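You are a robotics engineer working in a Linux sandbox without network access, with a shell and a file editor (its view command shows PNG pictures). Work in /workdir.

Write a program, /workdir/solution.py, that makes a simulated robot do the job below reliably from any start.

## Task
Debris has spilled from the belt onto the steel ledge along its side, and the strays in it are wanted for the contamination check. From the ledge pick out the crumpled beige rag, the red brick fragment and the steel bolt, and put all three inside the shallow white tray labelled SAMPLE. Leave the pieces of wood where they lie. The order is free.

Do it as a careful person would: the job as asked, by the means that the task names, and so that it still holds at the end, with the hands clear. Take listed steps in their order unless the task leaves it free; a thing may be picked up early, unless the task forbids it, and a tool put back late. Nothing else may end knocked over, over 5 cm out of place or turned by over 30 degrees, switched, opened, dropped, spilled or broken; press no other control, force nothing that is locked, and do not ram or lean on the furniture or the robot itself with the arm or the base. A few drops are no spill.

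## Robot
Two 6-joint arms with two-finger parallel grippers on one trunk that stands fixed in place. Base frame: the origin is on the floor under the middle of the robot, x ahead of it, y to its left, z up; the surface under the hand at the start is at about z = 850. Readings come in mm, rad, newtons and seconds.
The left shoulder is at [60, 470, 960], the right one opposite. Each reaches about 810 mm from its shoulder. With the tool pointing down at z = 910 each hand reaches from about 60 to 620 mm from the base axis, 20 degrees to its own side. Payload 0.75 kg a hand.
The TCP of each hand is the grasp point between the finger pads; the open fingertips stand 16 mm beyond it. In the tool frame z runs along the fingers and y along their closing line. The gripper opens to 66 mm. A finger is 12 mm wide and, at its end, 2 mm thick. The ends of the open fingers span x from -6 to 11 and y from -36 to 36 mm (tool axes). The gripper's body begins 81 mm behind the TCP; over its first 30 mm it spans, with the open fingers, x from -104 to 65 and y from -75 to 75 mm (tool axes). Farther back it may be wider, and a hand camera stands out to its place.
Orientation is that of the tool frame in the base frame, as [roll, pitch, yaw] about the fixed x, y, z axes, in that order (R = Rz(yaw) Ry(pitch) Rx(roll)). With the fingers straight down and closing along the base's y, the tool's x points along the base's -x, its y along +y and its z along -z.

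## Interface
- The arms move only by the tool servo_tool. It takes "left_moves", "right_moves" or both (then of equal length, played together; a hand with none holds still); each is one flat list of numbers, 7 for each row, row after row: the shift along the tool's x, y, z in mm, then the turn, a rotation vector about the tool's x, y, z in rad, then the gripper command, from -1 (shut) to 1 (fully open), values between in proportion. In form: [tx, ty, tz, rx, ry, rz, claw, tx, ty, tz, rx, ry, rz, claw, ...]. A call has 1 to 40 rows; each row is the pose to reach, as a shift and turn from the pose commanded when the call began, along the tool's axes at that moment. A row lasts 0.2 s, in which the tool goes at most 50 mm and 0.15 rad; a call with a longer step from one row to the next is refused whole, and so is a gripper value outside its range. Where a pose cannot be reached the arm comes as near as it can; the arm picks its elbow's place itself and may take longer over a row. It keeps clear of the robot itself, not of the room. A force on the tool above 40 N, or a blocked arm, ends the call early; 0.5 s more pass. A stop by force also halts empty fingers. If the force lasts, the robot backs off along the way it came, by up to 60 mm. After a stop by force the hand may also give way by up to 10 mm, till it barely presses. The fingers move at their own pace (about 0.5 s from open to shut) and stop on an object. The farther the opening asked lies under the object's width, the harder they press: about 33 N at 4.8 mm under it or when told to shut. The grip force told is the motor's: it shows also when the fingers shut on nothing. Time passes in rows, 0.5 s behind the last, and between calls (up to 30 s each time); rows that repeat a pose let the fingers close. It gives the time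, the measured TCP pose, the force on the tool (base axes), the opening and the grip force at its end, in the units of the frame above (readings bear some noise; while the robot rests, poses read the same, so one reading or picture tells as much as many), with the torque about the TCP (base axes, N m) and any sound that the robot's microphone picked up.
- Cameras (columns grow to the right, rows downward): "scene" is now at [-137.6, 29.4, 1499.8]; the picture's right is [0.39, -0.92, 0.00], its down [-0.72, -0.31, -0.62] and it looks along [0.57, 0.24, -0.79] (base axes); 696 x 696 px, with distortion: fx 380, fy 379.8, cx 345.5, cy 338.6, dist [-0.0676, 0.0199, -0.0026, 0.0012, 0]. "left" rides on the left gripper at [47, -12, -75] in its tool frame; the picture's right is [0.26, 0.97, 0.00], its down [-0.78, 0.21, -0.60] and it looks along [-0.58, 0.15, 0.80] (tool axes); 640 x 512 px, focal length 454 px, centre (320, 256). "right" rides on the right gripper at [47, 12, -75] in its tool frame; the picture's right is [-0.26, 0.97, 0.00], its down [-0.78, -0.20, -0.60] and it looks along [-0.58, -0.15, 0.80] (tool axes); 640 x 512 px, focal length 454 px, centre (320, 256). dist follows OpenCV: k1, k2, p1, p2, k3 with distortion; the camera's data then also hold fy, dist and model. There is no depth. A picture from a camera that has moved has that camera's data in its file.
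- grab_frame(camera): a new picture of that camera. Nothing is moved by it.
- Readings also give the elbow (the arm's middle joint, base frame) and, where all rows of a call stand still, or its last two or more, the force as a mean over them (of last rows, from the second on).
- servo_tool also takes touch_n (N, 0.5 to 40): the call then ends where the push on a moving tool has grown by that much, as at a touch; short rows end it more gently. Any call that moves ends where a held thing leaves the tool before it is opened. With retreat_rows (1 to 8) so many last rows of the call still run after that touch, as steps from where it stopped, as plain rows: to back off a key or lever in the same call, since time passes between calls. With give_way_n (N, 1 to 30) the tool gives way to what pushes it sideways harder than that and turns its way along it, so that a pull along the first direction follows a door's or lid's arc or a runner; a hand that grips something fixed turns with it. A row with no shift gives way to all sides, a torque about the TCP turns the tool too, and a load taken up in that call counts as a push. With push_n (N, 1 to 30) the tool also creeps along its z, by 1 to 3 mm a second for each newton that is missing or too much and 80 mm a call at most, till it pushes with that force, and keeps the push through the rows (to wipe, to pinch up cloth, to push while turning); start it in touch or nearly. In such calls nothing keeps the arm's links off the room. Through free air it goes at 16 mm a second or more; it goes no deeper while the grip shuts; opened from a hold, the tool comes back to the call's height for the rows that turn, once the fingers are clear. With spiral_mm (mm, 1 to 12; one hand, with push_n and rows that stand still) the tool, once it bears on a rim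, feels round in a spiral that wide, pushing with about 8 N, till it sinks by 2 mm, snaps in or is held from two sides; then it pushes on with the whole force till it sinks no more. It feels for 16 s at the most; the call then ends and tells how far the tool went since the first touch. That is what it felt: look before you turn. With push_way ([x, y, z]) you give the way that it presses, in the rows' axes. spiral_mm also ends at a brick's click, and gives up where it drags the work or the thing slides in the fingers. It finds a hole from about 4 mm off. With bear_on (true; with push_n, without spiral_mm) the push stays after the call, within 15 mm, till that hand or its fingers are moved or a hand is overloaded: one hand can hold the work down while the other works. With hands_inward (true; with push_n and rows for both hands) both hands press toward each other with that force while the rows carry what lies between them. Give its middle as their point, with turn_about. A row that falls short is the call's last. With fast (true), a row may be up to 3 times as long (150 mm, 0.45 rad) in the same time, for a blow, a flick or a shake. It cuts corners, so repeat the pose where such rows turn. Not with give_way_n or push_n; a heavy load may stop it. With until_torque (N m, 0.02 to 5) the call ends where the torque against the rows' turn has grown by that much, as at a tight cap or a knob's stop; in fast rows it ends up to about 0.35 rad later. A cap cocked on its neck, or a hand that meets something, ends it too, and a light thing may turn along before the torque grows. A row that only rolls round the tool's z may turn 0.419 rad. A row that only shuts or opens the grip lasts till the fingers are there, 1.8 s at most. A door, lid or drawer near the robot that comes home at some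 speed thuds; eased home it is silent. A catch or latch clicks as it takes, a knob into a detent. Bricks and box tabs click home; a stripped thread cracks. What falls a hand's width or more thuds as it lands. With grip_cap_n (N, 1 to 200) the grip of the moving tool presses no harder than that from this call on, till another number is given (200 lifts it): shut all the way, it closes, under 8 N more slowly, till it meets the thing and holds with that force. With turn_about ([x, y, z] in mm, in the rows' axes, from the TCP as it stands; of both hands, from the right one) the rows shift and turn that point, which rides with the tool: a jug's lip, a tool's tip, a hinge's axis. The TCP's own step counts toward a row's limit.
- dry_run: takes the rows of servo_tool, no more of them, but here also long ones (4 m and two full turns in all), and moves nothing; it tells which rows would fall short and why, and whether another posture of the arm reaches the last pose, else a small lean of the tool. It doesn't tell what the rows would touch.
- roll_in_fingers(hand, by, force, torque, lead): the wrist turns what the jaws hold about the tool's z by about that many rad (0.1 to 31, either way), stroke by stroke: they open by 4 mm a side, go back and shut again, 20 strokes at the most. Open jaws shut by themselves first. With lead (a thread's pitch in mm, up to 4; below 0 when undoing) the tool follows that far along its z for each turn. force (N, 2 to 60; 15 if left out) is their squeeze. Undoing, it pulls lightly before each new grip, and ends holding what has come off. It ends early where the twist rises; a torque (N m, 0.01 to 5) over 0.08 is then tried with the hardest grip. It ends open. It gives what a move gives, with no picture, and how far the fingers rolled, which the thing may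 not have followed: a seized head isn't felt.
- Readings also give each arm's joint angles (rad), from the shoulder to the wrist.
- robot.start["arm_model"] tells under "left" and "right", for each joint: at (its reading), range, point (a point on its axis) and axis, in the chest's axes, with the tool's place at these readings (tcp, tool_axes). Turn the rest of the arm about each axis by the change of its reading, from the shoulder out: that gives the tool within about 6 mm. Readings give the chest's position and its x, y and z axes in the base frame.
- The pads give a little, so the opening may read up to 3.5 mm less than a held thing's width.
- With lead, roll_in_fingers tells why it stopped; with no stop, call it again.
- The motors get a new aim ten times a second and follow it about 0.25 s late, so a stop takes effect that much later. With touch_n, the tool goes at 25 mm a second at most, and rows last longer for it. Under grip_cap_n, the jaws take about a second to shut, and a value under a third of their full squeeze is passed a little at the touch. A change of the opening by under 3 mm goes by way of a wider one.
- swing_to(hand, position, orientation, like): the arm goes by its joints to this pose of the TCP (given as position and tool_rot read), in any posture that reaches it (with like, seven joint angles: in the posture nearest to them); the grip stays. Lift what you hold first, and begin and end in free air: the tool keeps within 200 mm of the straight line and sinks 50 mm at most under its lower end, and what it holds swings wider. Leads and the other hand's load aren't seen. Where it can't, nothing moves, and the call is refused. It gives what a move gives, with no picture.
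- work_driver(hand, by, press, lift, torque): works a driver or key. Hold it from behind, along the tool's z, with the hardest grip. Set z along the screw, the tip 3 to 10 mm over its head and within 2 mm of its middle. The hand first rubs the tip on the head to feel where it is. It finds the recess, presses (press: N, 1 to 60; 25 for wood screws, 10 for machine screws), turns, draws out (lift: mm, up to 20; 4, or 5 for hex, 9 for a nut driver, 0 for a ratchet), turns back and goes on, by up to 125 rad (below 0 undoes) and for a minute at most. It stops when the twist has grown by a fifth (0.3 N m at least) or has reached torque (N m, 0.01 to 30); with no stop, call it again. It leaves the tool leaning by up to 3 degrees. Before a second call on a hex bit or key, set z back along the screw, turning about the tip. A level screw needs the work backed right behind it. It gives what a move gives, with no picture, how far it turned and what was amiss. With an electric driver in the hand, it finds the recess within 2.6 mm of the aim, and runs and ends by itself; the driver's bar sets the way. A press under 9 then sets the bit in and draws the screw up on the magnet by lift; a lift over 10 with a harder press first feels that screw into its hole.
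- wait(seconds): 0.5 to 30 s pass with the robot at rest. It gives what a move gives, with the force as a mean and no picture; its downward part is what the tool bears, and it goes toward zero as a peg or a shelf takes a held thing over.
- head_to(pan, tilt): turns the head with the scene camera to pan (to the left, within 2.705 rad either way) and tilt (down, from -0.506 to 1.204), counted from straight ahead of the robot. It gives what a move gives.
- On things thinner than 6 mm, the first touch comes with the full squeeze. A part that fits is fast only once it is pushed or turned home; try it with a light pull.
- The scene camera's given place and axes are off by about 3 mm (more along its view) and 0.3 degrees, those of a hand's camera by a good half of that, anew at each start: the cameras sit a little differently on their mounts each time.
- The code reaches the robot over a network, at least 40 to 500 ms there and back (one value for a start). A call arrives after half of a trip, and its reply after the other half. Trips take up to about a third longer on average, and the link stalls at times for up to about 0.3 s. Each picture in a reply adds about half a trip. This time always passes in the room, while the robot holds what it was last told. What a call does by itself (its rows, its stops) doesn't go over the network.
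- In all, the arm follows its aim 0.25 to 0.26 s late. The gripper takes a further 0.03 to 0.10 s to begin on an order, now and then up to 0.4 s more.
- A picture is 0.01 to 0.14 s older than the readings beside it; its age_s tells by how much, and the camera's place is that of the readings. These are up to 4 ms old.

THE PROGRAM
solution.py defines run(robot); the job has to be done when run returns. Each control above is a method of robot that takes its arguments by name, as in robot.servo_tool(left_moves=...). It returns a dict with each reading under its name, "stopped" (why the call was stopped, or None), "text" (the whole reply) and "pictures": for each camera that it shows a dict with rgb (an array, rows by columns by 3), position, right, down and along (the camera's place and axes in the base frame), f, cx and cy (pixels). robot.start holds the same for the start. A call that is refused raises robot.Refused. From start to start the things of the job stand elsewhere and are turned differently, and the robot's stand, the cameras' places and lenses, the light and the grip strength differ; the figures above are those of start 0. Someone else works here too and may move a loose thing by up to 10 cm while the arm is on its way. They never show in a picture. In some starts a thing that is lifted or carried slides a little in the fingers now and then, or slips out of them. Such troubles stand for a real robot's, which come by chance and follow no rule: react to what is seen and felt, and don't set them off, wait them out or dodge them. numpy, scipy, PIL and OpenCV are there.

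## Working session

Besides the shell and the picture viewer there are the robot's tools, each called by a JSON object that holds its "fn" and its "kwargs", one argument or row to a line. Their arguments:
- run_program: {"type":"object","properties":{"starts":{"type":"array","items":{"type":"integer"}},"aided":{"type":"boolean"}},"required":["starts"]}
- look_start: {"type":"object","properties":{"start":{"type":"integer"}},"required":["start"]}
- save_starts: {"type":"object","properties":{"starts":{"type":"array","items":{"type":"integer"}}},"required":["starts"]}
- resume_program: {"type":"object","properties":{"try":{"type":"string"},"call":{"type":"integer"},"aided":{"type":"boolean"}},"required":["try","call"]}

Start 0 reads:
time: 0.0
left_position: [344.5, 407.3, 1112.1]
left_tool_rot: [3.138, -0.009, 3.14]
left_contact_force: [0.4, -0.6, -0.7]
left_torque: [0.02, -0.06, -0.01]
left_opening: 66.0
left_gripper_force: 0.0
left_joint angles: [0.216, -0.206, 0.0, 1.623, -0.002, 1.735, 0.213]
left_elbow: [56.1, 470.7, 1269.3]
right_position: [300.3, -470.0, 1158.4]
right_tool_rot: [3.14, -0.007, 3.141]
right_contact_force: [-0.6, -0.9, 0.0]
right_torque: [-0.03, -0.03, -0.01]
right_opening: 66.1
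right_gripper_force: 0.0
right_joint angles: [-0.002, -0.335, 0.0, 1.583, 0.002, 1.901, -0.002]
right_elbow: [16.6, -470.8, 1261.9]
chest position: [-0.1, -0.2, 959.9]
chest axes: [[1.0, 0.0, 0.0], [0.0, 1.0, 0.0], [0.0, 0.0, 1.0]]
head pan, tilt: [0.401, 0.902]
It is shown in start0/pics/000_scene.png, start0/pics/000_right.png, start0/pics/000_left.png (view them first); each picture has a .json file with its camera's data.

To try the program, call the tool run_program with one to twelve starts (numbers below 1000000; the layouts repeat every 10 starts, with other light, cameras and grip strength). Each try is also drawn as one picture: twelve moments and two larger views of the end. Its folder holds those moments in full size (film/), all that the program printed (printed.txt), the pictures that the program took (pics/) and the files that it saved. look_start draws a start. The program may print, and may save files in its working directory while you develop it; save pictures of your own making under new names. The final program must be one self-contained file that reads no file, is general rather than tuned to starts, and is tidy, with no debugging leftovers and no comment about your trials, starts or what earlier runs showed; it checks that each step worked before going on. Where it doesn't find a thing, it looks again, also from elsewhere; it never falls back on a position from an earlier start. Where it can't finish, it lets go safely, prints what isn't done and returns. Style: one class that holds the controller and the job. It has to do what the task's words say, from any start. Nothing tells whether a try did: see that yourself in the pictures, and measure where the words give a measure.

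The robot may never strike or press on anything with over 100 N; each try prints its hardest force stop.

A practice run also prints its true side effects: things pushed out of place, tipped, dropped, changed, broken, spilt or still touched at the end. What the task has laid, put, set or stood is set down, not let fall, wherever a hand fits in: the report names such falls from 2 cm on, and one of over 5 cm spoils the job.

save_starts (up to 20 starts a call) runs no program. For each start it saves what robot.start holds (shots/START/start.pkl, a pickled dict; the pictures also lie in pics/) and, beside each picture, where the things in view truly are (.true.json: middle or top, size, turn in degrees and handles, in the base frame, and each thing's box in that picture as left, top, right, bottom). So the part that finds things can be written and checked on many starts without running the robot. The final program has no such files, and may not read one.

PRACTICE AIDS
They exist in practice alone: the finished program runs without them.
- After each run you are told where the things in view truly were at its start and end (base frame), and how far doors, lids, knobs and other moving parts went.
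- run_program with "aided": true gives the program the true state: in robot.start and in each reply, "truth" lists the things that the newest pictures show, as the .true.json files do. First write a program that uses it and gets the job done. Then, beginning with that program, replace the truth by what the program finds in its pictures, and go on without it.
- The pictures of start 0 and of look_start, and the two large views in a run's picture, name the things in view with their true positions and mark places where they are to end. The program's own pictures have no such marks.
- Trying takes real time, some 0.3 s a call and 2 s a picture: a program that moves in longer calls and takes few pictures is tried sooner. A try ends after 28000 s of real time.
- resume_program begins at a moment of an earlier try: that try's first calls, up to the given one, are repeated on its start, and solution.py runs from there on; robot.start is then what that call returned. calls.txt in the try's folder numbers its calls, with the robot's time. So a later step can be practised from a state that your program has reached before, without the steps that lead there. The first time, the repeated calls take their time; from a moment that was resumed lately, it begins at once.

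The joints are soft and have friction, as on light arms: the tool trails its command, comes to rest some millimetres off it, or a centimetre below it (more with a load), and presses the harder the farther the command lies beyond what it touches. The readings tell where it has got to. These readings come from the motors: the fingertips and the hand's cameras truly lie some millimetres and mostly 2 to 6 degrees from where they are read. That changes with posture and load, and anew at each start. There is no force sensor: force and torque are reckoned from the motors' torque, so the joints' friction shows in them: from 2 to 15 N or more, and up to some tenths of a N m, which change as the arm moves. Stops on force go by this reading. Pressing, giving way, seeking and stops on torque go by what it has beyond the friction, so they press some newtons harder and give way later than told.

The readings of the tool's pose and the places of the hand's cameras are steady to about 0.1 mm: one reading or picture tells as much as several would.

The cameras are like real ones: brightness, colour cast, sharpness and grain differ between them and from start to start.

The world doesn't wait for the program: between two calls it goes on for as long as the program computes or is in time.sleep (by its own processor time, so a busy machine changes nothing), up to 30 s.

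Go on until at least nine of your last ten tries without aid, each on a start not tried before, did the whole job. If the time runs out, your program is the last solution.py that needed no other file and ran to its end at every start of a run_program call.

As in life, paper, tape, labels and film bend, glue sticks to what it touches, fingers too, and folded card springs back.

```bash
cd /workdir; ls -laR . | head -50; cat start0/pics/*.json; nproc; python3 -c "import cv2, scipy, numpy; print(cv2.__version__, scipy.__version__, numpy.__version__)"; pip list 2>/dev/null
```

```text
.:
total 16
drwxr-xr-x  4 agent agent 4096 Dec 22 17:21 .
drwxr-xr-x 22 root  root  4096 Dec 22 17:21 ..
drwxr-xr-x  2 agent agent 4096 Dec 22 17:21 pics
drwxr-xr-x  3 agent agent 4096 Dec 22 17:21 start0

./pics:
total 8
drwxr-xr-x 2 agent agent 4096 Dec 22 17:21 .
drwxr-xr-x 4 agent agent 4096 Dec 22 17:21 ..

./start0:
total 12
drwxr-xr-x 3 agent agent 4096 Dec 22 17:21 .
drwxr-xr-x 4 agent agent 4096 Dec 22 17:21 ..
drwxr-xr-x 2 agent agent 4096 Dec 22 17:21 pics

./start0/pics:
total 1608
drwxr-xr-x 2 agent agent   4096 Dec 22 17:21 .
drwxr-xr-x 3 agent agent   4096 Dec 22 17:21 ..
-rw-r--r-- 1 agent agent    196 Jan  1  1970 000_left.json
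-rw-r--r-- 1 agent agent 478264 Jan  1  1970 000_left.png
-rw-r--r-- 1 agent agent    198 Jan  1  1970 000_right.json
-rw-r--r-- 1 agent agent 432068 Jan  1  1970 000_right.png
-rw-r--r-- 1 agent agent    275 Jan  1  1970 000_scene.json
-rw-r--r-- 1 agent agent 709631 Jan  1  1970 000_scene.png
{"position": [297.6, 395.2, 1188.2], "right": [-0.2517, 0.9678, 0.0062], "down": [0.7817, 0.1995, 0.5909], "along": [0.5706, 0.1535, -0.8067], "f": 453.8, "cx": 320.0, "cy": 256.0, "age_s": 0.045}{"position": [253.8, -457.2, 1233.7], "right": [0.2569, 0.9665, 0.0001], "down": [0.7795, -0.2072, 0.5911], "along": [0.5712, -0.1518, -0.8066], "f": 453.8, "cx": 320.0, "cy": 256.0, "age_s": 0.017}{"position": [-137.6, 29.4, 1499.8], "right": [0.3907, -0.9205, 0.0], "down": [-0.7228, -0.3067, -0.6193], "along": [0.5701, 0.2419, -0.7852], "f": 380.0, "cx": 345.5, "cy": 338.6, "fy": 379.8, "dist": [-0.0676, 0.0199, -0.0026, 0.0012, 0], "model": "radial", "age_s": 0.026}2
4.12.0 1.16.1 2.3.5
```

View /workdir/start0/pics/000_scene.png

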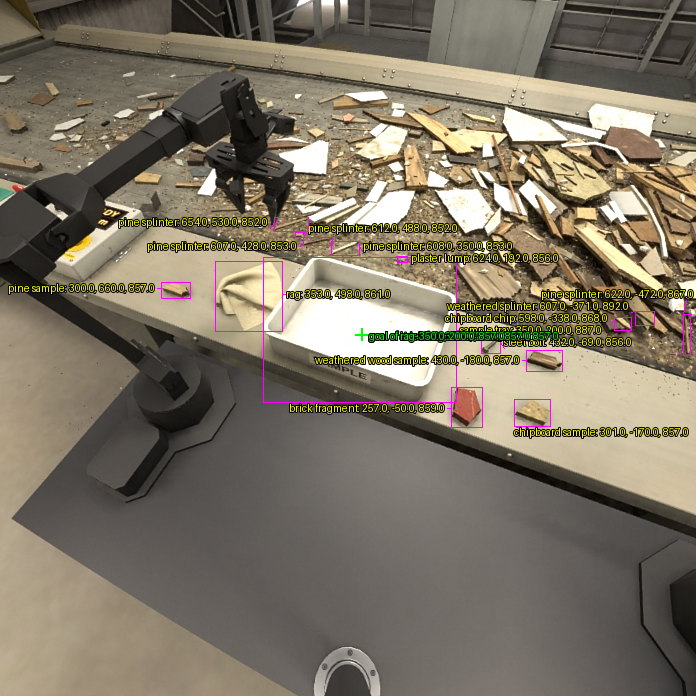

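View /workdir/start0/pics/000_left.png

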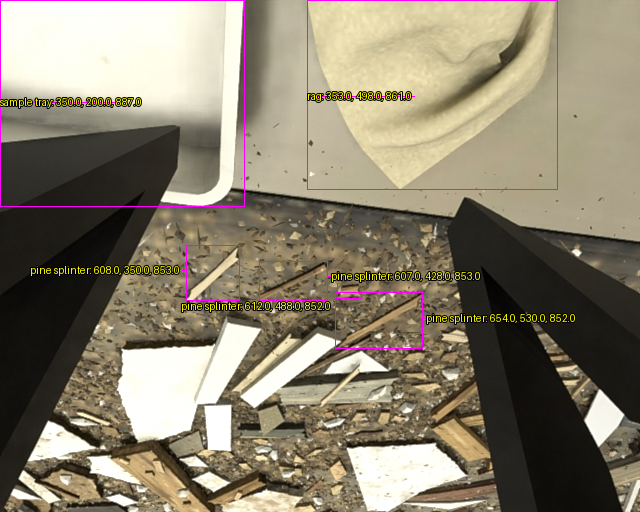

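View /workdir/start0/pics/000_right.png

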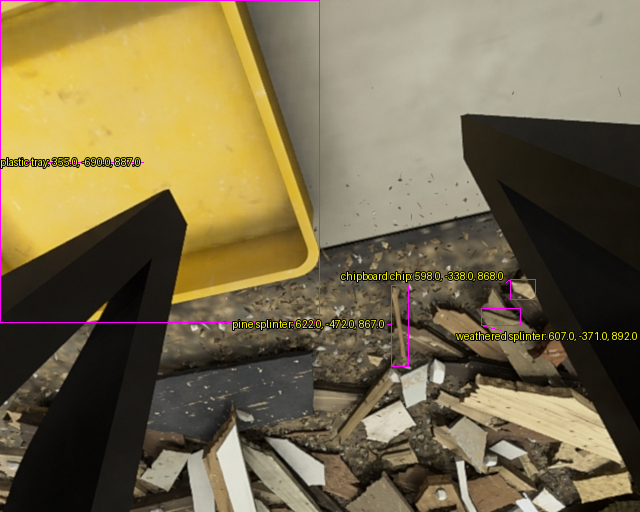

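{"fn": "save_starts", "kwargs": {
  "starts": [0,1,2,3,4,5,6,7,8,9,10,11,12,13,14,15,16,17,18,19]
}}

```text
shots/0: start.pkl, pics/000_scene.true.json, pics/000_right.true.json, pics/000_left.true.json
shots/1: start.pkl, pics/000_scene.true.json, pics/000_right.true.json, pics/000_left.true.json
shots/2: start.pkl, pics/000_scene.true.json, pics/000_right.true.json, pics/000_left.true.json
shots/3: start.pkl, pics/000_scene.true.json, pics/000_right.true.json, pics/000_left.true.json
shots/4: start.pkl, pics/000_scene.true.json, pics/000_right.true.json, pics/000_left.true.json
shots/5: start.pkl, pics/000_scene.true.json, pics/000_right.true.json, pics/000_left.true.json
shots/6: start.pkl, pics/000_scene.true.json, pics/000_right.true.json, pics/000_left.true.json
shots/7: start.pkl, pics/000_scene.true.json, pics/000_right.true.json, pics/000_left.true.json
shots/8: start.pkl, pics/000_scene.true.json, pics/000_right.true.json, pics/000_left.true.json
shots/9: start.pkl, pics/000_scene.true.json, pics/000_right.true.json, pics/000_left.true.json
shots/10: start.pkl, pics/000_scene.true.json, pics/000_right.true.json, pics/000_left.true.json
shots/11: start.pkl, pics/000_scene.true.json, pics/000_right.true.json, pics/000_left.true.json
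shots/12: start.pkl, pics/000_scene.true.json, pics/000_right.true.json, pics/000_left.true.json
shots/13: start.pkl, pics/000_scene.true.json, pics/000_right.true.json, pics/000_left.true.json
shots/14: start.pkl, pics/000_scene.true.json, pics/000_right.true.json, pics/000_left.true.json
shots/15: start.pkl, pics/000_scene.true.json, pics/000_right.true.json, pics/000_left.true.json
shots/16: start.pkl, pics/000_scene.true.json, pics/000_right.true.json, pics/000_left.true.json
shots/17: start.pkl, pics/000_scene.true.json, pics/000_right.true.json, pics/000_left.true.json
shots/18: start.pkl, pics/000_scene.true.json, pics/000_right.true.json, pics/000_left.true.json
shots/19: start.pkl, pics/000_scene.true.json, pics/000_right.true.json, pics/000_left.true.json
```

```bash
cd /workdir; ls -R shots/0; cat shots/0/pics/000_scene.true.json; python3 -c "
import pickle
s=pickle.load(open('shots/0/start.pkl','rb'))
for k,v in s.items():
    if k=='pictures':
        for c,p in v.items(): print(c,{a:(b if a!='rgb' else b.shape) for a,b in p.items()})
    else: print(k,repr(v))
"
```

```text
shots/0:
pics
start.pkl

shots/0/pics:
000_left.json
000_left.png
000_left.true.json
000_right.json
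000_right.png
000_right.true.json
000_scene.json
000_scene.png
000_scene.true.json
{"time_s": 0.0, "things": [{"name": "brick fragment", "centre": [257.0, -50.0, 859.0], "size": [73.0, 53.0, 19.0], "yaw": 12.0, "tilt": 0, "foot_top_z": [850.0, 869.0], "box": [451, 387, 482, 427]}, {"name": "sample tray", "centre": [350.0, 200.0, 887.0], "size": [330.0, 240.0, 75.0], "yaw": -90.0, "tilt": 0, "foot_top_z": [850.0, 925.0], "box": [263, 257, 456, 402]}, {"name": "steel bolt", "centre": [432.0, -69.0, 856.0], "size": [56.0, 13.0, 15.0], "yaw": 156.0, "tilt": 30, "foot_top_z": [846.0, 867.0], "box": [481, 337, 500, 353]}, {"name": "rag", "centre": [353.0, 498.0, 861.0], "corners": [[485.0, 507.0, 851.0], [375.0, 581.0, 854.0], [259.0, 443.0, 851.0], [333.0, 399.0, 857.0]], "top_z": 893.0, "own_corners": [[345.0, 525.0, 851.0], [293.0, 473.0, 851.0], [259.0, 443.0, 851.0], [485.0, 507.0, 851.0]], "lies_open": 0.46, "box": [215, 261, 282, 331]}, {"name": "pine sample", "centre": [300.0, 660.0, 857.0], "size": [70.0, 26.0, 14.0], "yaw": -90.0, "tilt": 0, "foot_top_z": [850.0, 864.0], "box": [161, 282, 190, 298]}, {"name": "plastic tray", "centre": [355.0, -690.0, 887.0], "size": [330.0, 240.0, 75.0], "yaw": -90.0, "tilt": 0, "foot_top_z": [850.0, 925.0]}, {"name": "pine splinter", "centre": [607.0, 428.0, 853.0], "size": [83.0, 8.0, 6.0], "yaw": -48.0, "tilt": 0, "foot_top_z": [850.0, 856.0], "box": [303, 237, 332, 245]}, {"name": "pine splinter", "centre": [608.0, 350.0, 853.0], "size": [93.0, 10.0, 6.0], "yaw": -34.0, "tilt": 0, "foot_top_z": [850.0, 856.0], "box": [331, 241, 359, 255]}, {"name": "pine splinter", "centre": [612.0, 488.0, 852.0], "size": [26.0, 17.0, 4.0], "yaw": -66.0, "tilt": 0, "foot_top_z": [850.0, 854.0], "box": [295, 232, 304, 237]}, {"name": "weathered splinter",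 "centre": [607.0, -371.0, 892.0], "size": [44.0, 6.0, 6.0], "yaw": -127.0, "tilt": 1, "foot_top_z": [889.0, 895.0], "box": [635, 311, 654, 325]}, {"name": "pine splinter", "centre": [654.0, 530.0, 852.0], "size": [124.0, 12.0, 5.0], "yaw": -38.0, "tilt": 0, "foot_top_z": [850.0, 855.0], "box": [274, 217, 308, 231]}, {"name": "chipboard sample", "centre": [301.0, -170.0, 857.0], "size": [60.0, 44.0, 14.0], "yaw": -90.0, "tilt": 0, "foot_top_z": [850.0, 864.0], "box": [514, 399, 550, 426]}, {"name": "pine splinter", "centre": [622.0, -472.0, 867.0], "size": [124.0, 7.0, 5.0], "yaw": -3.0, "tilt": 0, "foot_top_z": [865.0, 870.0], "box": [683, 314, 690, 355]}, {"name": "plaster lump", "centre": [624.0, 192.0, 856.0], "size": [24.0, 18.0, 12.0], "yaw": -47.0, "tilt": 0, "foot_top_z": [850.0, 862.0], "box": [397, 256, 407, 262]}, {"name": "chipboard chip", "centre": [598.0, -338.0, 868.0], "size": [38.0, 15.0, 6.0], "yaw": -130.0, "tilt": 0, "foot_top_z": [865.0, 871.0], "box": [614, 317, 631, 330]}, {"name": "weathered wood sample", "centre": [430.0, -180.0, 857.0], "size": [70.0, 26.0, 14.0], "yaw": -90.0, "tilt": 0, "foot_top_z": [850.0, 864.0], "box": [526, 350, 562, 371]}]}stopped None
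text 'time: 0.0\nleft_position: [344.5, 407.3, 1112.1]\nleft_tool_rot: [3.138, -0.009, 3.14]\nleft_contact_force: [0.4, -0.6, -0.7]\nleft_torque: [0.02, -0.06, -0.01]\nleft_opening: 66.0\nleft_gripper_force: 0.0\nleft_joint angles: [0.216, -0.206, 0.0, 1.623, -0.002, 1.735, 0.213]\nleft_elbow: [56.1, 470.7, 1269.3]\nright_position: [300.3, -470.0, 1158.4]\nright_tool_rot: [3.14, -0.007, 3.141]\nright_contact_force: [-0.6, -0.9, 0.0]\nright_torque: [-0.03, -0.03, -0.01]\nright_opening: 66.1\nright_gripper_force: 0.0\nright_joint angles: [-0.002, -0.335, 0.0, 1.583, 0.002, 1.901, -0.002]\nright_elbow: [16.6, -470.8, 1261.9]\nchest position: [-0.1, -0.2, 959.9]\nchest axes: [[1.0, 0.0, 0.0], [0.0, 1.0, 0.0], [0.0, 0.0, 1.0]]\nhead pan, tilt: [0.401, 0.902]'
time 0.0
left_position [344.5, 407.3, 1112.1]
left_tool_rot [3.138, -0.009, 3.14]
left_contact_force [0.4, -0.6, -0.7]
left_torque [0.02, -0.06, -0.01]
left_opening 66.0
left_gripper_force 0.0
left_joint angles [0.216, -0.206, 0.0, 1.623, -0.002, 1.735, 0.213]
left_elbow [56.1, 470.7, 1269.3]
right_position [300.3, -470.0, 1158.4]
right_tool_rot [3.14, -0.007, 3.141]
right_contact_force [-0.6, -0.9, 0.0]
right_torque [-0.03, -0.03, -0.01]
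right_opening 66.1
right_gripper_force 0.0
right_joint angles [-0.002, -0.335, 0.0, 1.583, 0.002, 1.901, -0.002]
right_elbow [16.6, -470.8, 1261.9]
chest position [-0.1, -0.2, 959.9]
chest axes [[1.0, 0.0, 0.0], [0.0, 1.0, 0.0], [0.0, 0.0, 1.0]]
head pan, tilt [0.401, 0.902]
scene {'position': array([-137.6,   29.4, 1499.8]), 'right': array([ 0.3907, -0.9205,  0.    ]), 'down': array([-0.7228, -0.3067, -0.6193]), 'along': array([ 0.5701,  0.2419, -0.7852]), 'f': 380.0, 'cx': 345.5, 'cy': 338.6, 'fy': 379.8, 'dist': array([-0.0676,  0.0199, -0.0026,  0.0012,  0.    ]), 'model': 'radial', 'age_s': 0.026, 'rgb': (696, 696, 3)}
right {'position': array([ 253.8, -457.2, 1233.7]), 'right': array([2.569e-01, 9.665e-01, 1.000e-04]), 'down': array([ 0.7795, -0.2072,  0.5911]), 'along': array([ 0.5712, -0.1518, -0.8066]), 'f': 453.8, 'cx': 320.0, 'cy': 256.0, 'age_s': 0.017, 'rgb': (512, 640, 3)}
left {'position': array([ 297.6,  395.2, 1188.2]), 'right': array([-0.2517,  0.9678,  0.0062]), 'down': array([0.7817, 0.1995, 0.5909]), 'along': array([ 0.5706,  0.1535, -0.8067]), 'f': 453.8, 'cx': 320.0, 'cy': 256.0, 'age_s': 0.045, 'rgb': (512, 640, 3)}
arm_model {'left': {'at': [0.21694, -0.20682, 0.0, 1.62281, -0.00105, 1.73521, 0.21345], 'range': [[-3.05433, 3.05433], [-1.81514, 1.22173], [0.0, 0.0], [0.03491, 3.10669], [-3.05433, 3.05433], [-1.8326, 2.19911], [-3.05433, 3.05433]], 'point': [[60.0, 470.0, -48.0], [60.0, 470.0, 0.0], [60.0, 470.0, 0.0], [56.8, 470.7, 305.8], [249.7, 428.2, 336.6], [346.2, 406.9, 352.1], [345.3, 407.2, 247.3]], 'axis': [[0.0, 0.0, -1.0], [0.2153, 0.9766, 0.0], [0.0, 0.0, 0.0], [0.2153, 0.9766, 0.0], [-0.9649, 0.2127, -0.1541], [0.2151, 0.9766, 0.001], [0.0092, -0.0031, 1.0]], 'slides': [False, False, False, False, False, False, False], 'tcp': [344.5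, 407.5, 152.3], 'tool_axes': [[-1.0, 0.0026, 0.0085], [0.0026, 1.0, 0.003], [-0.0085, 0.0031, -1.0]]}, 'right': {'at': [-0.00105, -0.3358, 0.0, 1.58389, 0.00105, 1.90084, -0.00227], 'range': [[-3.05433, 3.05433], [-1.81514, 1.22173], [0.0, 0.0], [0.03491, 3.10669], [-3.05433, 3.05433], [-1.8326, 2.19911], [-3.05433, 3.05433]], 'point': [[60.0, -470.0, -48.1], [60.0, -470.0, 0.0], [60.0, -470.0, 0.0], [17.4, -470.0, 302.9], [207.0, -470.1, 366.3], [301.9, -470.2, 398.0], [301.1, -470.1, 293.3]], 'axis': [[0.0, 0.0, 1.0], [0.001, 1.0, 0.0], [0.0, 0.0, 0.0], [0.001, 1.0, 0.0], [0.9484, -0.0009, 0.3172], [0.0007, 1.0, 0.001], [-0.0072, 0.001, -1.0]], 'slides': [False, False, False, False, False, False, False], 'tcp': [300.5, -470.0, 198.3], 'tool_axes': [[-1.0, -0.0007, 0.0065], [-0.0007, 1.0, 0.001], [-0.0065, 0.001, -1.0]]}}
```

```bash
cd /workdir; python3 -c "
import pickle,json
for i in range(20):
    s=pickle.load(open(f'shots/{i}/start.pkl','rb'))
    print('---',i,s['left_position'],s['right_position'],s['head pan, tilt'],s['pictures']['scene']['position'],s['pictures']['scene']['f'],s['chest position'],s['arm_model']['left']['point'][0],s['arm_model']['right']['point'][0])
    seen={}
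    for c in ['scene','left','right']:
      for t in json.load(open(f'shots/{i}/pics/000_{c}.true.json'))['things']:
        if 'splinter' in t['name'] or 'chip' == t['name'][-4:] or 'plaster' in t['name']: continue
        seen[t['name']]=t if t['name'] not in seen else seen[t['name']]
    for n,t in sorted(seen.items()):
        print('   ',n,t['centre'],t.get('size'),t.get('yaw'),t.get('foot_top_z',t.get('top_z')),t.get('corners',''), 'box' in t)
"
python3 -c "
from PIL import Image
for k in range(2):
  W=Image.new('RGB',(696*3,696*2))
  for j in range(6):
    W.paste(Image.open(f'/workdir/shots/{k*6+j}/pics/000_scene.png'),(696*(j%3),696*(j//3)))
  W.save(f'/tmp/m{k}.png')
"
```

```text
--- 0 [344.5, 407.3, 1112.1] [300.3, -470.0, 1158.4] [0.401, 0.902] [-137.6   29.4 1499.8] 380.0 [-0.1, -0.2, 959.9] [60.0, 470.0, -48.0] [60.0, -470.0, -48.1]
    brick fragment [257.0, -50.0, 859.0] [73.0, 53.0, 19.0] 12.0 [850.0, 869.0]  True
    chipboard sample [301.0, -170.0, 857.0] [60.0, 44.0, 14.0] -90.0 [850.0, 864.0]  True
    pine sample [300.0, 660.0, 857.0] [70.0, 26.0, 14.0] -90.0 [850.0, 864.0]  True
    plastic tray [355.0, -690.0, 887.0] [330.0, 240.0, 75.0] -90.0 [850.0, 925.0]  False
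    rag [353.0, 498.0, 861.0] None None 893.0 [[485.0, 507.0, 851.0], [375.0, 581.0, 854.0], [259.0, 443.0, 851.0], [333.0, 399.0, 857.0]] True
    sample tray [350.0, 200.0, 887.0] [330.0, 240.0, 75.0] -90.0 [850.0, 925.0]  True
    steel bolt [432.0, -69.0, 856.0] [56.0, 13.0, 15.0] 156.0 [846.0, 867.0]  True
    weathered wood sample [430.0, -180.0, 857.0] [70.0, 26.0, 14.0] -90.0 [850.0, 864.0]  True
--- 1 [363.9, 316.4, 1112.2] [287.0, -45.8, 1109.7] [0.361, 0.815] [-132.3   28.3 1506.6] 395.5 [0.1, -0.1, 960.0] [60.0, 470.0, -48.0] [60.0, -470.0, -48.1]
    brick fragment [262.0, -90.0, 859.0] [73.0, 53.0, 19.0] 125.0 [850.0, 869.0]  True
    chipboard sample [301.0, -220.0, 857.0] [60.0, 44.0, 14.0] -90.0 [850.0, 864.0]  True
    pine sample [300.0, 610.0, 857.0] [70.0, 26.0, 14.0] -90.0 [850.0, 864.0]  True
    rag [353.0, 448.0, 861.0] None None 893.0 [[485.0, 457.0, 851.0], [375.0, 531.0, 854.0], [259.0, 393.0, 851.0], [333.0, 349.0, 857.0]] True
    sample tray [324.0, 149.0, 887.0] [330.0, 240.0, 75.0] 91.0 [850.0, 925.0]  True
    steel bolt [456.0, -76.0, 856.0] [56.0, 13.0, 15.0] 38.0 [846.0, 867.0]  True
    weathered offcut [639.0, -69.0, 857.0] [189.0, 126.0, 15.0] -136.0 [850.0, 865.0]  True
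    weathered wood sample [430.0, -230.0, 857.0] [70.0, 26.0, 14.0] -90.0 [850.0, 864.0]  True
--- 2 [314.4, 276.7, 1148.0] [300.5, -469.6, 1158.7] [0.305, 0.763] [-128.4   24.7 1510.9] 323.7 [0.1, 0.1, 960.0] [60.0, 470.0, -48.0] [60.0, -470.0, -48.1]
    brick fragment [252.0, -94.0, 859.0] [73.0, 53.0, 19.0] -169.0 [850.0, 869.0]  True
    chipboard sample [301.0, -220.0, 857.0] [60.0, 44.0, 14.0] -90.0 [850.0, 864.0]  True
    pine sample [300.0, 610.0, 857.0] [70.0, 26.0, 14.0] -90.0 [850.0, 864.0]  True
    plastic tray [355.0, -740.0, 887.0] [330.0, 240.0, 75.0] -90.0 [850.0, 925.0]  True
    rag [353.0, 448.0, 861.0] None None 893.0 [[485.0, 457.0, 851.0], [375.0, 531.0, 854.0], [259.0, 393.0, 851.0], [333.0, 349.0, 857.0]] True
    sample tray [364.0, 147.0, 887.0] [330.0, 240.0, 75.0] 96.0 [850.0, 925.0]  True
    steel bolt [401.0, -72.0, 856.0] [56.0, 13.0, 15.0] 50.0 [846.0, 867.0]  True
    weathered wood sample [430.0, -230.0, 857.0] [70.0, 26.0, 14.0] -90.0 [850.0, 864.0]  True
--- 3 [286.5, 208.8, 1111.8] [300.5, -470.0, 1158.0] [0.356, 1.018] [-142.7   23.9 1491.6] 366.9 [-0.1, 0.1, 959.9] [60.0, 470.0, -48.0] [60.0, -470.0, -48.1]
    brick fragment [321.0, -62.0, 859.0] [73.0, 53.0, 19.0] 6.0 [850.0, 869.0]  True
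    chipboard sample [301.0, -220.0, 857.0] [60.0, 44.0, 14.0] -90.0 [850.0, 864.0]  True
    plastic tray [355.0, -740.0, 887.0] [330.0, 240.0, 75.0] -90.0 [850.0, 925.0]  False
    rag [353.0, 448.0, 861.0] None None 893.0 [[485.0, 457.0, 851.0], [375.0, 531.0, 854.0], [259.0, 393.0, 851.0], [333.0, 349.0, 857.0]] True
    sample tray [350.0, 150.0, 887.0] [330.0, 240.0, 75.0] -90.0 [850.0, 925.0]  True
    steel bolt [488.0, -135.0, 856.0] [56.0, 13.0, 15.0] -80.0 [846.0, 867.0]  True
    weathered wood sample [430.0, -230.0, 857.0] [70.0, 26.0, 14.0] -90.0 [850.0, 864.0]  True
--- 4 [336.7, 305.9, 1112.5] [300.4, -470.2, 1157.8] [0.241, 0.841] [-130.6   18.7 1504.5] 311.2 [0.0, -0.1, 960.1] [60.0, 470.0, -48.0] [60.0, -470.0, -48.1]
    brick fragment [339.0, -120.0, 859.0] [73.0, 53.0, 19.0] 45.0 [850.0, 869.0]  True
    chipboard sample [301.0, -220.0, 857.0] [60.0, 44.0, 14.0] -90.0 [850.0, 864.0]  True
    pine sample [300.0, 610.0, 857.0] [70.0, 26.0, 14.0] -90.0 [850.0, 864.0]  True
    plastic tray [355.0, -740.0, 887.0] [330.0, 240.0, 75.0] -90.0 [850.0, 925.0]  True
    rag [353.0, 448.0, 861.0] None None 893.0 [[485.0, 457.0, 851.0], [375.0, 531.0, 854.0], [259.0, 393.0, 851.0], [333.0, 349.0, 857.0]] True
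    sample tray [343.0, 163.0, 887.0] [330.0, 240.0, 75.0] -87.0 [850.0, 925.0]  True
    steel bolt [370.0, -42.0, 856.0] [56.0, 13.0, 15.0] -16.0 [846.0, 867.0]  True
    weathered wood sample [430.0, -230.0, 857.0] [70.0, 26.0, 14.0] -90.0 [850.0, 864.0]  True
--- 5 [394.8, 357.5, 1111.9] [300.3, -470.4, 1158.4] [0.358, 0.859] [-134.2   27.3 1503.2] 331.0 [0.1, -0.0, 959.9] [60.0, 470.0, -48.0] [60.0, -470.0, -48.1]
    brick fragment [245.0, -95.0, 859.0] [73.0, 53.0, 19.0] -167.0 [850.0, 869.0]  True
    chipboard sample [301.0, -220.0, 857.0] [60.0, 44.0, 14.0] -90.0 [850.0, 864.0]  True
    pine sample [300.0, 610.0, 857.0] [70.0, 26.0, 14.0] -90.0 [850.0, 864.0]  True
    plastic tray [355.0, -740.0, 887.0] [330.0, 240.0, 75.0] -90.0 [850.0, 925.0]  True
    plastic trim piece [732.0, 388.0, 868.0] [166.0, 27.0, 10.0] -30.0 [862.0, 874.0]  True
    rag [353.0, 448.0, 861.0] None None 893.0 [[485.0, 457.0, 851.0], [375.0, 531.0, 854.0], [259.0, 393.0, 851.0], [333.0, 349.0, 857.0]] True
    sample tray [317.0, 151.0, 887.0] [330.0, 240.0, 75.0] 102.0 [850.0, 925.0]  True
    steel bolt [362.0, -174.0, 856.0] [56.0, 13.0, 15.0] -118.0 [846.0, 867.0]  True
    weathered wood sample [430.0, -230.0, 857.0] [70.0, 26.0, 14.0] -90.0 [850.0, 864.0]  True
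--- 6 [327.3, 261.8, 1112.4] [300.4, -470.2, 1158.1] [0.342, 0.801] [-131.1   26.9 1507.8] 384.0 [-0.1, -0.0, 960.1] [60.0, 470.0, -48.0] [60.0, -470.0, -48.1]
    brick fragment [260.0, -86.0, 859.0] [73.0, 53.0, 19.0] -94.0 [850.0, 869.0]  True
    chipboard sample [301.0, -170.0, 857.0] [60.0, 44.0, 14.0] -90.0 [850.0, 864.0]  True
    plastic tray [355.0, -690.0, 887.0] [330.0, 240.0, 75.0] -90.0 [850.0, 925.0]  True
    rag [353.0, 498.0, 861.0] None None 893.0 [[485.0, 507.0, 851.0], [375.0, 581.0, 854.0], [259.0, 443.0, 851.0], [333.0, 399.0, 857.0]] True
    sample tray [335.0, 206.0, 887.0] [330.0, 240.0, 75.0] -81.0 [850.0, 925.0]  True
    steel bolt [373.0, -181.0, 856.0] [56.0, 13.0, 15.0] 6.0 [846.0, 867.0]  True
    weathered wood sample [430.0, -180.0, 857.0] [70.0, 26.0, 14.0] -90.0 [850.0, 864.0]  True
--- 7 [378.5, 397.9, 1112.3] [300.6, -470.1, 1158.1] [0.377, 0.983] [-141.2   26.  1494.1] 328.7 [-0.0, -0.0, 960.0] [60.0, 470.0, -48.0] [60.0, -470.0, -48.1]
    brick fragment [241.0, -37.0, 859.0] [73.0, 53.0, 19.0] 123.0 [850.0, 869.0]  True
    chipboard sample [301.0, -170.0, 857.0] [60.0, 44.0, 14.0] -90.0 [850.0, 864.0]  True
    pine sample [300.0, 660.0, 857.0] [70.0, 26.0, 14.0] -90.0 [850.0, 864.0]  True
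    plastic tray [355.0, -690.0, 887.0] [330.0, 240.0, 75.0] -90.0 [850.0, 925.0]  True
    plastic trim piece [732.0, 438.0, 868.0] [166.0, 27.0, 10.0] -30.0 [862.0, 874.0]  True
    rag [353.0, 498.0, 861.0] None None 893.0 [[485.0, 507.0, 851.0], [375.0, 581.0, 854.0], [259.0, 443.0, 851.0], [333.0, 399.0, 857.0]] True
    sample tray [312.0, 217.0, 887.0] [330.0, 240.0, 75.0] -84.0 [850.0, 925.0]  True
    steel bolt [353.0, -79.0, 856.0] [56.0, 13.0, 15.0] 156.0 [846.0, 867.0]  True
--- 8 [382.7, 351.4, 1112.1] [284.9, -54.9, 1109.6] [0.405, 0.915] [-138.3   29.4 1499. ] 306.6 [0.1, 0.1, 960.0] [60.0, 470.0, -48.0] [60.0, -470.0, -48.1]
    brick fragment [260.0, -90.0, 859.0] [73.0, 53.0, 19.0] -115.0 [850.0, 869.0]  True
    chipboard sample [301.0, -220.0, 857.0] [60.0, 44.0, 14.0] -90.0 [850.0, 864.0]  True
    pine sample [300.0, 610.0, 857.0] [70.0, 26.0, 14.0] -90.0 [850.0, 864.0]  True
    plastic trim piece [732.0, 388.0, 868.0] [166.0, 27.0, 10.0] -30.0 [862.0, 874.0]  True
    rag [353.0, 448.0, 861.0] None None 893.0 [[485.0, 457.0, 851.0], [375.0, 531.0, 854.0], [259.0, 393.0, 851.0], [333.0, 349.0, 857.0]] True
    sample tray [361.0, 175.0, 887.0] [330.0, 240.0, 75.0] -90.0 [850.0, 925.0]  True
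    steel bolt [345.0, -140.0, 856.0] [56.0, 13.0, 15.0] -41.0 [846.0, 867.0]  True
    weathered offcut [639.0, -68.0, 857.0] [189.0, 126.0, 15.0] -136.0 [850.0, 865.0]  True
    weathered wood sample [430.0, -230.0, 857.0] [70.0, 26.0, 14.0] -90.0 [850.0, 864.0]  True
--- 9 [313.3, 277.8, 1111.9] [300.2, -470.1, 1158.1] [0.283, 0.895] [-134.2   21.2 1500.4] 348.9 [0.2, 0.1, 960.0] [60.0, 470.0, -48.0] [60.0, -470.0, -48.1]
    brick fragment [321.0, -74.0, 859.0] [73.0, 53.0, 19.0] 15.0 [850.0, 869.0]  True
    chipboard sample [301.0, -220.0, 857.0] [60.0, 44.0, 14.0] -90.0 [850.0, 864.0]  True
    pine sample [300.0, 610.0, 857.0] [70.0, 26.0, 14.0] -90.0 [850.0, 864.0]  True
    plastic tray [355.0, -740.0, 887.0] [330.0, 240.0, 75.0] -90.0 [850.0, 925.0]  True
    rag [353.0, 448.0, 861.0] None None 893.0 [[485.0, 457.0, 851.0], [375.0, 531.0, 854.0], [259.0, 393.0, 851.0], [333.0, 349.0, 857.0]] True
    sample tray [377.0, 186.0, 887.0] [330.0, 240.0, 75.0] 3.0 [850.0, 925.0]  True
    steel bolt [402.0, -157.0, 856.0] [56.0, 13.0, 15.0] 25.0 [846.0, 867.0]  True
    weathered wood sample [430.0, -230.0, 857.0] [70.0, 26.0, 14.0] -90.0 [850.0, 864.0]  True
--- 10 [319.2, 270.7, 1111.9] [300.5, -470.3, 1158.7] [0.326, 0.99] [-140.5   22.6 1493.4] 348.6 [0.1, 0.0, 959.7] [60.0, 470.0, -48.0] [60.0, -470.0, -48.1]
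    brick fragment [257.0, -50.0, 859.0] [73.0, 53.0, 19.0] 12.0 [850.0, 869.0]  True
    chipboard sample [301.0, -170.0, 857.0] [60.0, 44.0, 14.0] -90.0 [850.0, 864.0]  True
    plastic tray [355.0, -690.0, 887.0] [330.0, 240.0, 75.0] -90.0 [850.0, 925.0]  True
    rag [353.0, 498.0, 861.0] None None 893.0 [[485.0, 507.0, 851.0], [375.0, 581.0, 854.0], [259.0, 443.0, 851.0], [333.0, 399.0, 857.0]] True
    sample tray [350.0, 200.0, 887.0] [330.0, 240.0, 75.0] -90.0 [850.0, 925.0]  True
    steel bolt [432.0, -69.0, 856.0] [56.0, 13.0, 15.0] 156.0 [846.0, 867.0]  True
    weathered wood sample [430.0, -180.0, 857.0] [70.0, 26.0, 14.0] -90.0 [850.0, 864.0]  True
--- 11 [350.0, 283.4, 1112.2] [285.5, -54.8, 1110.0] [0.394, 1.023] [-144.    26.2 1491.1] 317.4 [0.1, -0.0, 960.1] [60.0, 470.0, -48.0] [60.0, -470.0, -48.1]
    brick fragment [262.0, -90.0, 859.0] [73.0, 53.0, 19.0] 125.0 [850.0, 869.0]  True
    chipboard sample [301.0, -220.0, 857.0] [60.0, 44.0, 14.0] -90.0 [850.0, 864.0]  True
    pine sample [300.0, 610.0, 857.0] [70.0, 26.0, 14.0] -90.0 [850.0, 864.0]  True
    rag [353.0, 448.0, 861.0] None None 893.0 [[485.0, 457.0, 851.0], [375.0, 531.0, 854.0], [259.0, 393.0, 851.0], [333.0, 349.0, 857.0]] True
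    sample tray [324.0, 149.0, 887.0] [330.0, 240.0, 75.0] 91.0 [850.0, 925.0]  True
    steel bolt [456.0, -76.0, 856.0] [56.0, 13.0, 15.0] 38.0 [846.0, 867.0]  True
    weathered offcut [639.0, -68.0, 857.0] [189.0, 126.0, 15.0] -136.0 [850.0, 865.0]  True
    weathered wood sample [430.0, -230.0, 857.0] [70.0, 26.0, 14.0] -90.0 [850.0, 864.0]  True
--- 12 [327.6, 302.6, 1112.4] [300.4, -469.6, 1158.4] [0.318, 1.011] [-141.4   21.6 1492.1] 312.6 [0.0, 0.1, 960.0] [60.0, 470.0, -48.0] [60.0, -470.0, -48.1]
    brick fragment [252.0, -94.0, 859.0] [73.0, 53.0, 19.0] -169.0 [850.0, 869.0]  True
    chipboard sample [301.0, -220.0, 857.0] [60.0, 44.0, 14.0] -90.0 [850.0, 864.0]  True
    pine sample [300.0, 610.0, 857.0] [70.0, 26.0, 14.0] -90.0 [850.0, 864.0]  True
    plastic tray [355.0, -740.0, 887.0] [330.0, 240.0, 75.0] -90.0 [850.0, 925.0]  True
    rag [353.0, 448.0, 861.0] None None 893.0 [[485.0, 457.0, 851.0], [375.0, 531.0, 854.0], [259.0, 393.0, 851.0], [333.0, 349.0, 857.0]] True
    sample tray [364.0, 147.0, 887.0] [330.0, 240.0, 75.0] 96.0 [850.0, 925.0]  True
    steel bolt [401.0, -72.0, 856.0] [56.0, 13.0, 15.0] 50.0 [846.0, 867.0]  True
    weathered wood sample [430.0, -230.0, 857.0] [70.0, 26.0, 14.0] -90.0 [850.0, 864.0]  True
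--- 13 [287.9, 206.8, 1111.8] [287.0, -45.8, 1110.3] [0.307, 0.756] [-128.2   25.1 1511.5] 331.6 [0.0, -0.1, 960.0] [60.0, 470.0, -48.0] [60.0, -470.0, -48.1]
    brick fragment [321.0, -62.0, 859.0] [73.0, 53.0, 19.0] 6.0 [850.0, 869.0]  True
    chipboard sample [301.0, -220.0, 857.0] [60.0, 44.0, 14.0] -90.0 [850.0, 864.0]  True
    rag [353.0, 448.0, 861.0] None None 893.0 [[485.0, 457.0, 851.0], [375.0, 531.0, 854.0], [259.0, 393.0, 851.0], [333.0, 349.0, 857.0]] True
    sample tray [350.0, 150.0, 887.0] [330.0, 240.0, 75.0] -90.0 [850.0, 925.0]  True
    steel bolt [488.0, -135.0, 856.0] [56.0, 13.0, 15.0] -80.0 [846.0, 867.0]  True
    weathered offcut [639.0, -69.0, 857.0] [189.0, 126.0, 15.0] -136.0 [850.0, 865.0]  True
    weathered wood sample [430.0, -230.0, 857.0] [70.0, 26.0, 14.0] -90.0 [850.0, 864.0]  True
--- 14 [314.4, 276.1, 1112.5] [285.5, -52.8, 1110.2] [0.398, 1.044] [-145.4   25.9 1489.8] 334.2 [0.2, 0.0, 960.0] [60.0, 470.0, -48.0] [60.0, -470.0, -48.1]
    brick fragment [339.0, -120.0, 859.0] [73.0, 53.0, 19.0] 45.0 [850.0, 869.0]  True
    chipboard sample [301.0, -220.0, 857.0] [60.0, 44.0, 14.0] -90.0 [850.0, 864.0]  True
    pine sample [300.0, 610.0, 857.0] [70.0, 26.0, 14.0] -90.0 [850.0, 864.0]  True
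    rag [353.0, 448.0, 861.0] None None 893.0 [[485.0, 457.0, 851.0], [375.0, 531.0, 854.0], [259.0, 393.0, 851.0], [333.0, 349.0, 857.0]] True
    sample tray [343.0, 163.0, 887.0] [330.0, 240.0, 75.0] -87.0 [850.0, 925.0]  True
    steel bolt [370.0, -42.0, 856.0] [56.0, 13.0, 15.0] -16.0 [846.0, 867.0]  True
    weathered offcut [639.0, -68.0, 857.0] [189.0, 126.0, 15.0] -136.0 [850.0, 865.0]  True
    weathered wood sample [430.0, -230.0, 857.0] [70.0, 26.0, 14.0] -90.0 [850.0, 864.0]  True
--- 15 [369.2, 306.5, 1112.1] [300.4, -470.5, 1158.3] [0.377, 1.03] [-144.1   24.9 1490.7] 296.3 [-0.0, 0.0, 960.1] [60.0, 470.0, -48.0] [60.0, -470.0, -48.1]
    brick fragment [245.0, -95.0, 859.0] [73.0, 53.0, 19.0] -167.0 [850.0, 869.0]  True
    chipboard sample [301.0, -220.0, 857.0] [60.0, 44.0, 14.0] -90.0 [850.0, 864.0]  True
    pine sample [300.0, 610.0, 857.0] [70.0, 26.0, 14.0] -90.0 [850.0, 864.0]  True
    plastic tray [355.0, -740.0, 887.0] [330.0, 240.0, 75.0] -90.0 [850.0, 925.0]  True
    rag [353.0, 448.0, 861.0] None None 893.0 [[485.0, 457.0, 851.0], [375.0, 531.0, 854.0], [259.0, 393.0, 851.0], [333.0, 349.0, 857.0]] True
    sample tray [317.0, 151.0, 887.0] [330.0, 240.0, 75.0] 102.0 [850.0, 925.0]  True
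    steel bolt [362.0, -174.0, 856.0] [56.0, 13.0, 15.0] -118.0 [846.0, 867.0]  True
    weathered wood sample [430.0, -230.0, 857.0] [70.0, 26.0, 14.0] -90.0 [850.0, 864.0]  True
--- 16 [333.0, 254.2, 1112.3] [300.5, -470.2, 1158.1] [0.269, 0.752] [-127.2   22.  1511.7] 289.5 [0.1, -0.0, 960.0] [60.0, 470.0, -48.0] [60.0, -470.0, -48.1]
    brick fragment [260.0, -86.0, 859.0] [73.0, 53.0, 19.0] -94.0 [850.0, 869.0]  True
    chipboard sample [301.0, -170.0, 857.0] [60.0, 44.0, 14.0] -90.0 [850.0, 864.0]  True
    plastic tray [355.0, -690.0, 887.0] [330.0, 240.0, 75.0] -90.0 [850.0, 925.0]  True
    rag [353.0, 498.0, 861.0] None None 893.0 [[485.0, 507.0, 851.0], [375.0, 581.0, 854.0], [259.0, 443.0, 851.0], [333.0, 399.0, 857.0]] True
    sample tray [335.0, 206.0, 887.0] [330.0, 240.0, 75.0] -81.0 [850.0, 925.0]  True
    steel bolt [373.0, -181.0, 856.0] [56.0, 13.0, 15.0] 6.0 [846.0, 867.0]  True
    weathered wood sample [430.0, -180.0, 857.0] [70.0, 26.0, 14.0] -90.0 [850.0, 864.0]  True
--- 17 [312.5, 356.8, 1112.5] [300.7, -470.1, 1158.3] [0.433, 0.813] [-134.4   33.6 1506.8] 308.4 [0.0, -0.1, 959.9] [60.0, 470.0, -48.0] [60.0, -470.0, -48.1]
    brick fragment [241.0, -37.0, 859.0] [73.0, 53.0, 19.0] 123.0 [850.0, 869.0]  True
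    chipboard sample [301.0, -170.0, 857.0] [60.0, 44.0, 14.0] -90.0 [850.0, 864.0]  True
    pine sample [300.0, 660.0, 857.0] [70.0, 26.0, 14.0] -90.0 [850.0, 864.0]  True
    plastic tray [355.0, -690.0, 887.0] [330.0, 240.0, 75.0] -90.0 [850.0, 925.0]  True
    rag [353.0, 498.0, 861.0] None None 893.0 [[485.0, 507.0, 851.0], [375.0, 581.0, 854.0], [259.0, 443.0, 851.0], [333.0, 399.0, 857.0]] True
    sample tray [312.0, 217.0, 887.0] [330.0, 240.0, 75.0] -84.0 [850.0, 925.0]  True
    steel bolt [353.0, -79.0, 856.0] [56.0, 13.0, 15.0] 156.0 [846.0, 867.0]  True
    weathered wood sample [430.0, -180.0, 857.0] [70.0, 26.0, 14.0] -90.0 [850.0, 864.0]  True
--- 18 [309.4, 282.0, 1146.9] [300.3, -470.1, 1157.8] [0.372, 0.895] [-136.4   27.4 1500.3] 378.9 [-0.1, 0.0, 960.0] [60.0, 470.0, -48.0] [60.0, -470.0, -48.1]
    brick fragment [260.0, -90.0, 859.0] [73.0, 53.0, 19.0] -115.0 [850.0, 869.0]  True
    chipboard sample [301.0, -220.0, 857.0] [60.0, 44.0, 14.0] -90.0 [850.0, 864.0]  True
    pine sample [300.0, 610.0, 857.0] [70.0, 26.0, 14.0] -90.0 [850.0, 864.0]  True
    plastic tray [355.0, -740.0, 887.0] [330.0, 240.0, 75.0] -90.0 [850.0, 925.0]  False
    rag [353.0, 448.0, 861.0] None None 893.0 [[485.0, 457.0, 851.0], [375.0, 531.0, 854.0], [259.0, 393.0, 851.0], [333.0, 349.0, 857.0]] True
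    sample tray [361.0, 175.0, 887.0] [330.0, 240.0, 75.0] -90.0 [850.0, 925.0]  True
    steel bolt [345.0, -140.0, 856.0] [56.0, 13.0, 15.0] -41.0 [846.0, 867.0]  True
    weathered wood sample [430.0, -230.0, 857.0] [70.0, 26.0, 14.0] -90.0 [850.0, 864.0]  True
--- 19 [304.6, 287.2, 1112.5] [285.2, -54.7, 1110.5] [0.281, 0.764] [-128.    22.7 1510.7] 368.9 [-0.0, -0.0, 960.1] [60.0, 470.0, -48.0] [60.0, -470.0, -48.1]
    brick fragment [321.0, -74.0, 859.0] [73.0, 53.0, 19.0] 15.0 [850.0, 869.0]  True
    chipboard sample [301.0, -220.0, 857.0] [60.0, 44.0, 14.0] -90.0 [850.0, 864.0]  True
    pine sample [300.0, 610.0, 857.0] [70.0, 26.0, 14.0] -90.0 [850.0, 864.0]  True
    rag [353.0, 448.0, 861.0] None None 893.0 [[485.0, 457.0, 851.0], [375.0, 531.0, 854.0], [259.0, 393.0, 851.0], [333.0, 349.0, 857.0]] True
    sample tray [377.0, 186.0, 887.0] [330.0, 240.0, 75.0] 3.0 [850.0, 925.0]  True
    steel bolt [402.0, -157.0, 856.0] [56.0, 13.0, 15.0] 25.0 [846.0, 867.0]  True
    weathered offcut [639.0, -68.0, 857.0] [189.0, 126.0, 15.0] -136.0 [850.0, 865.0]  True
    weathered wood sample [430.0, -230.0, 857.0] [70.0, 26.0, 14.0] -90.0 [850.0, 864.0]  True
```

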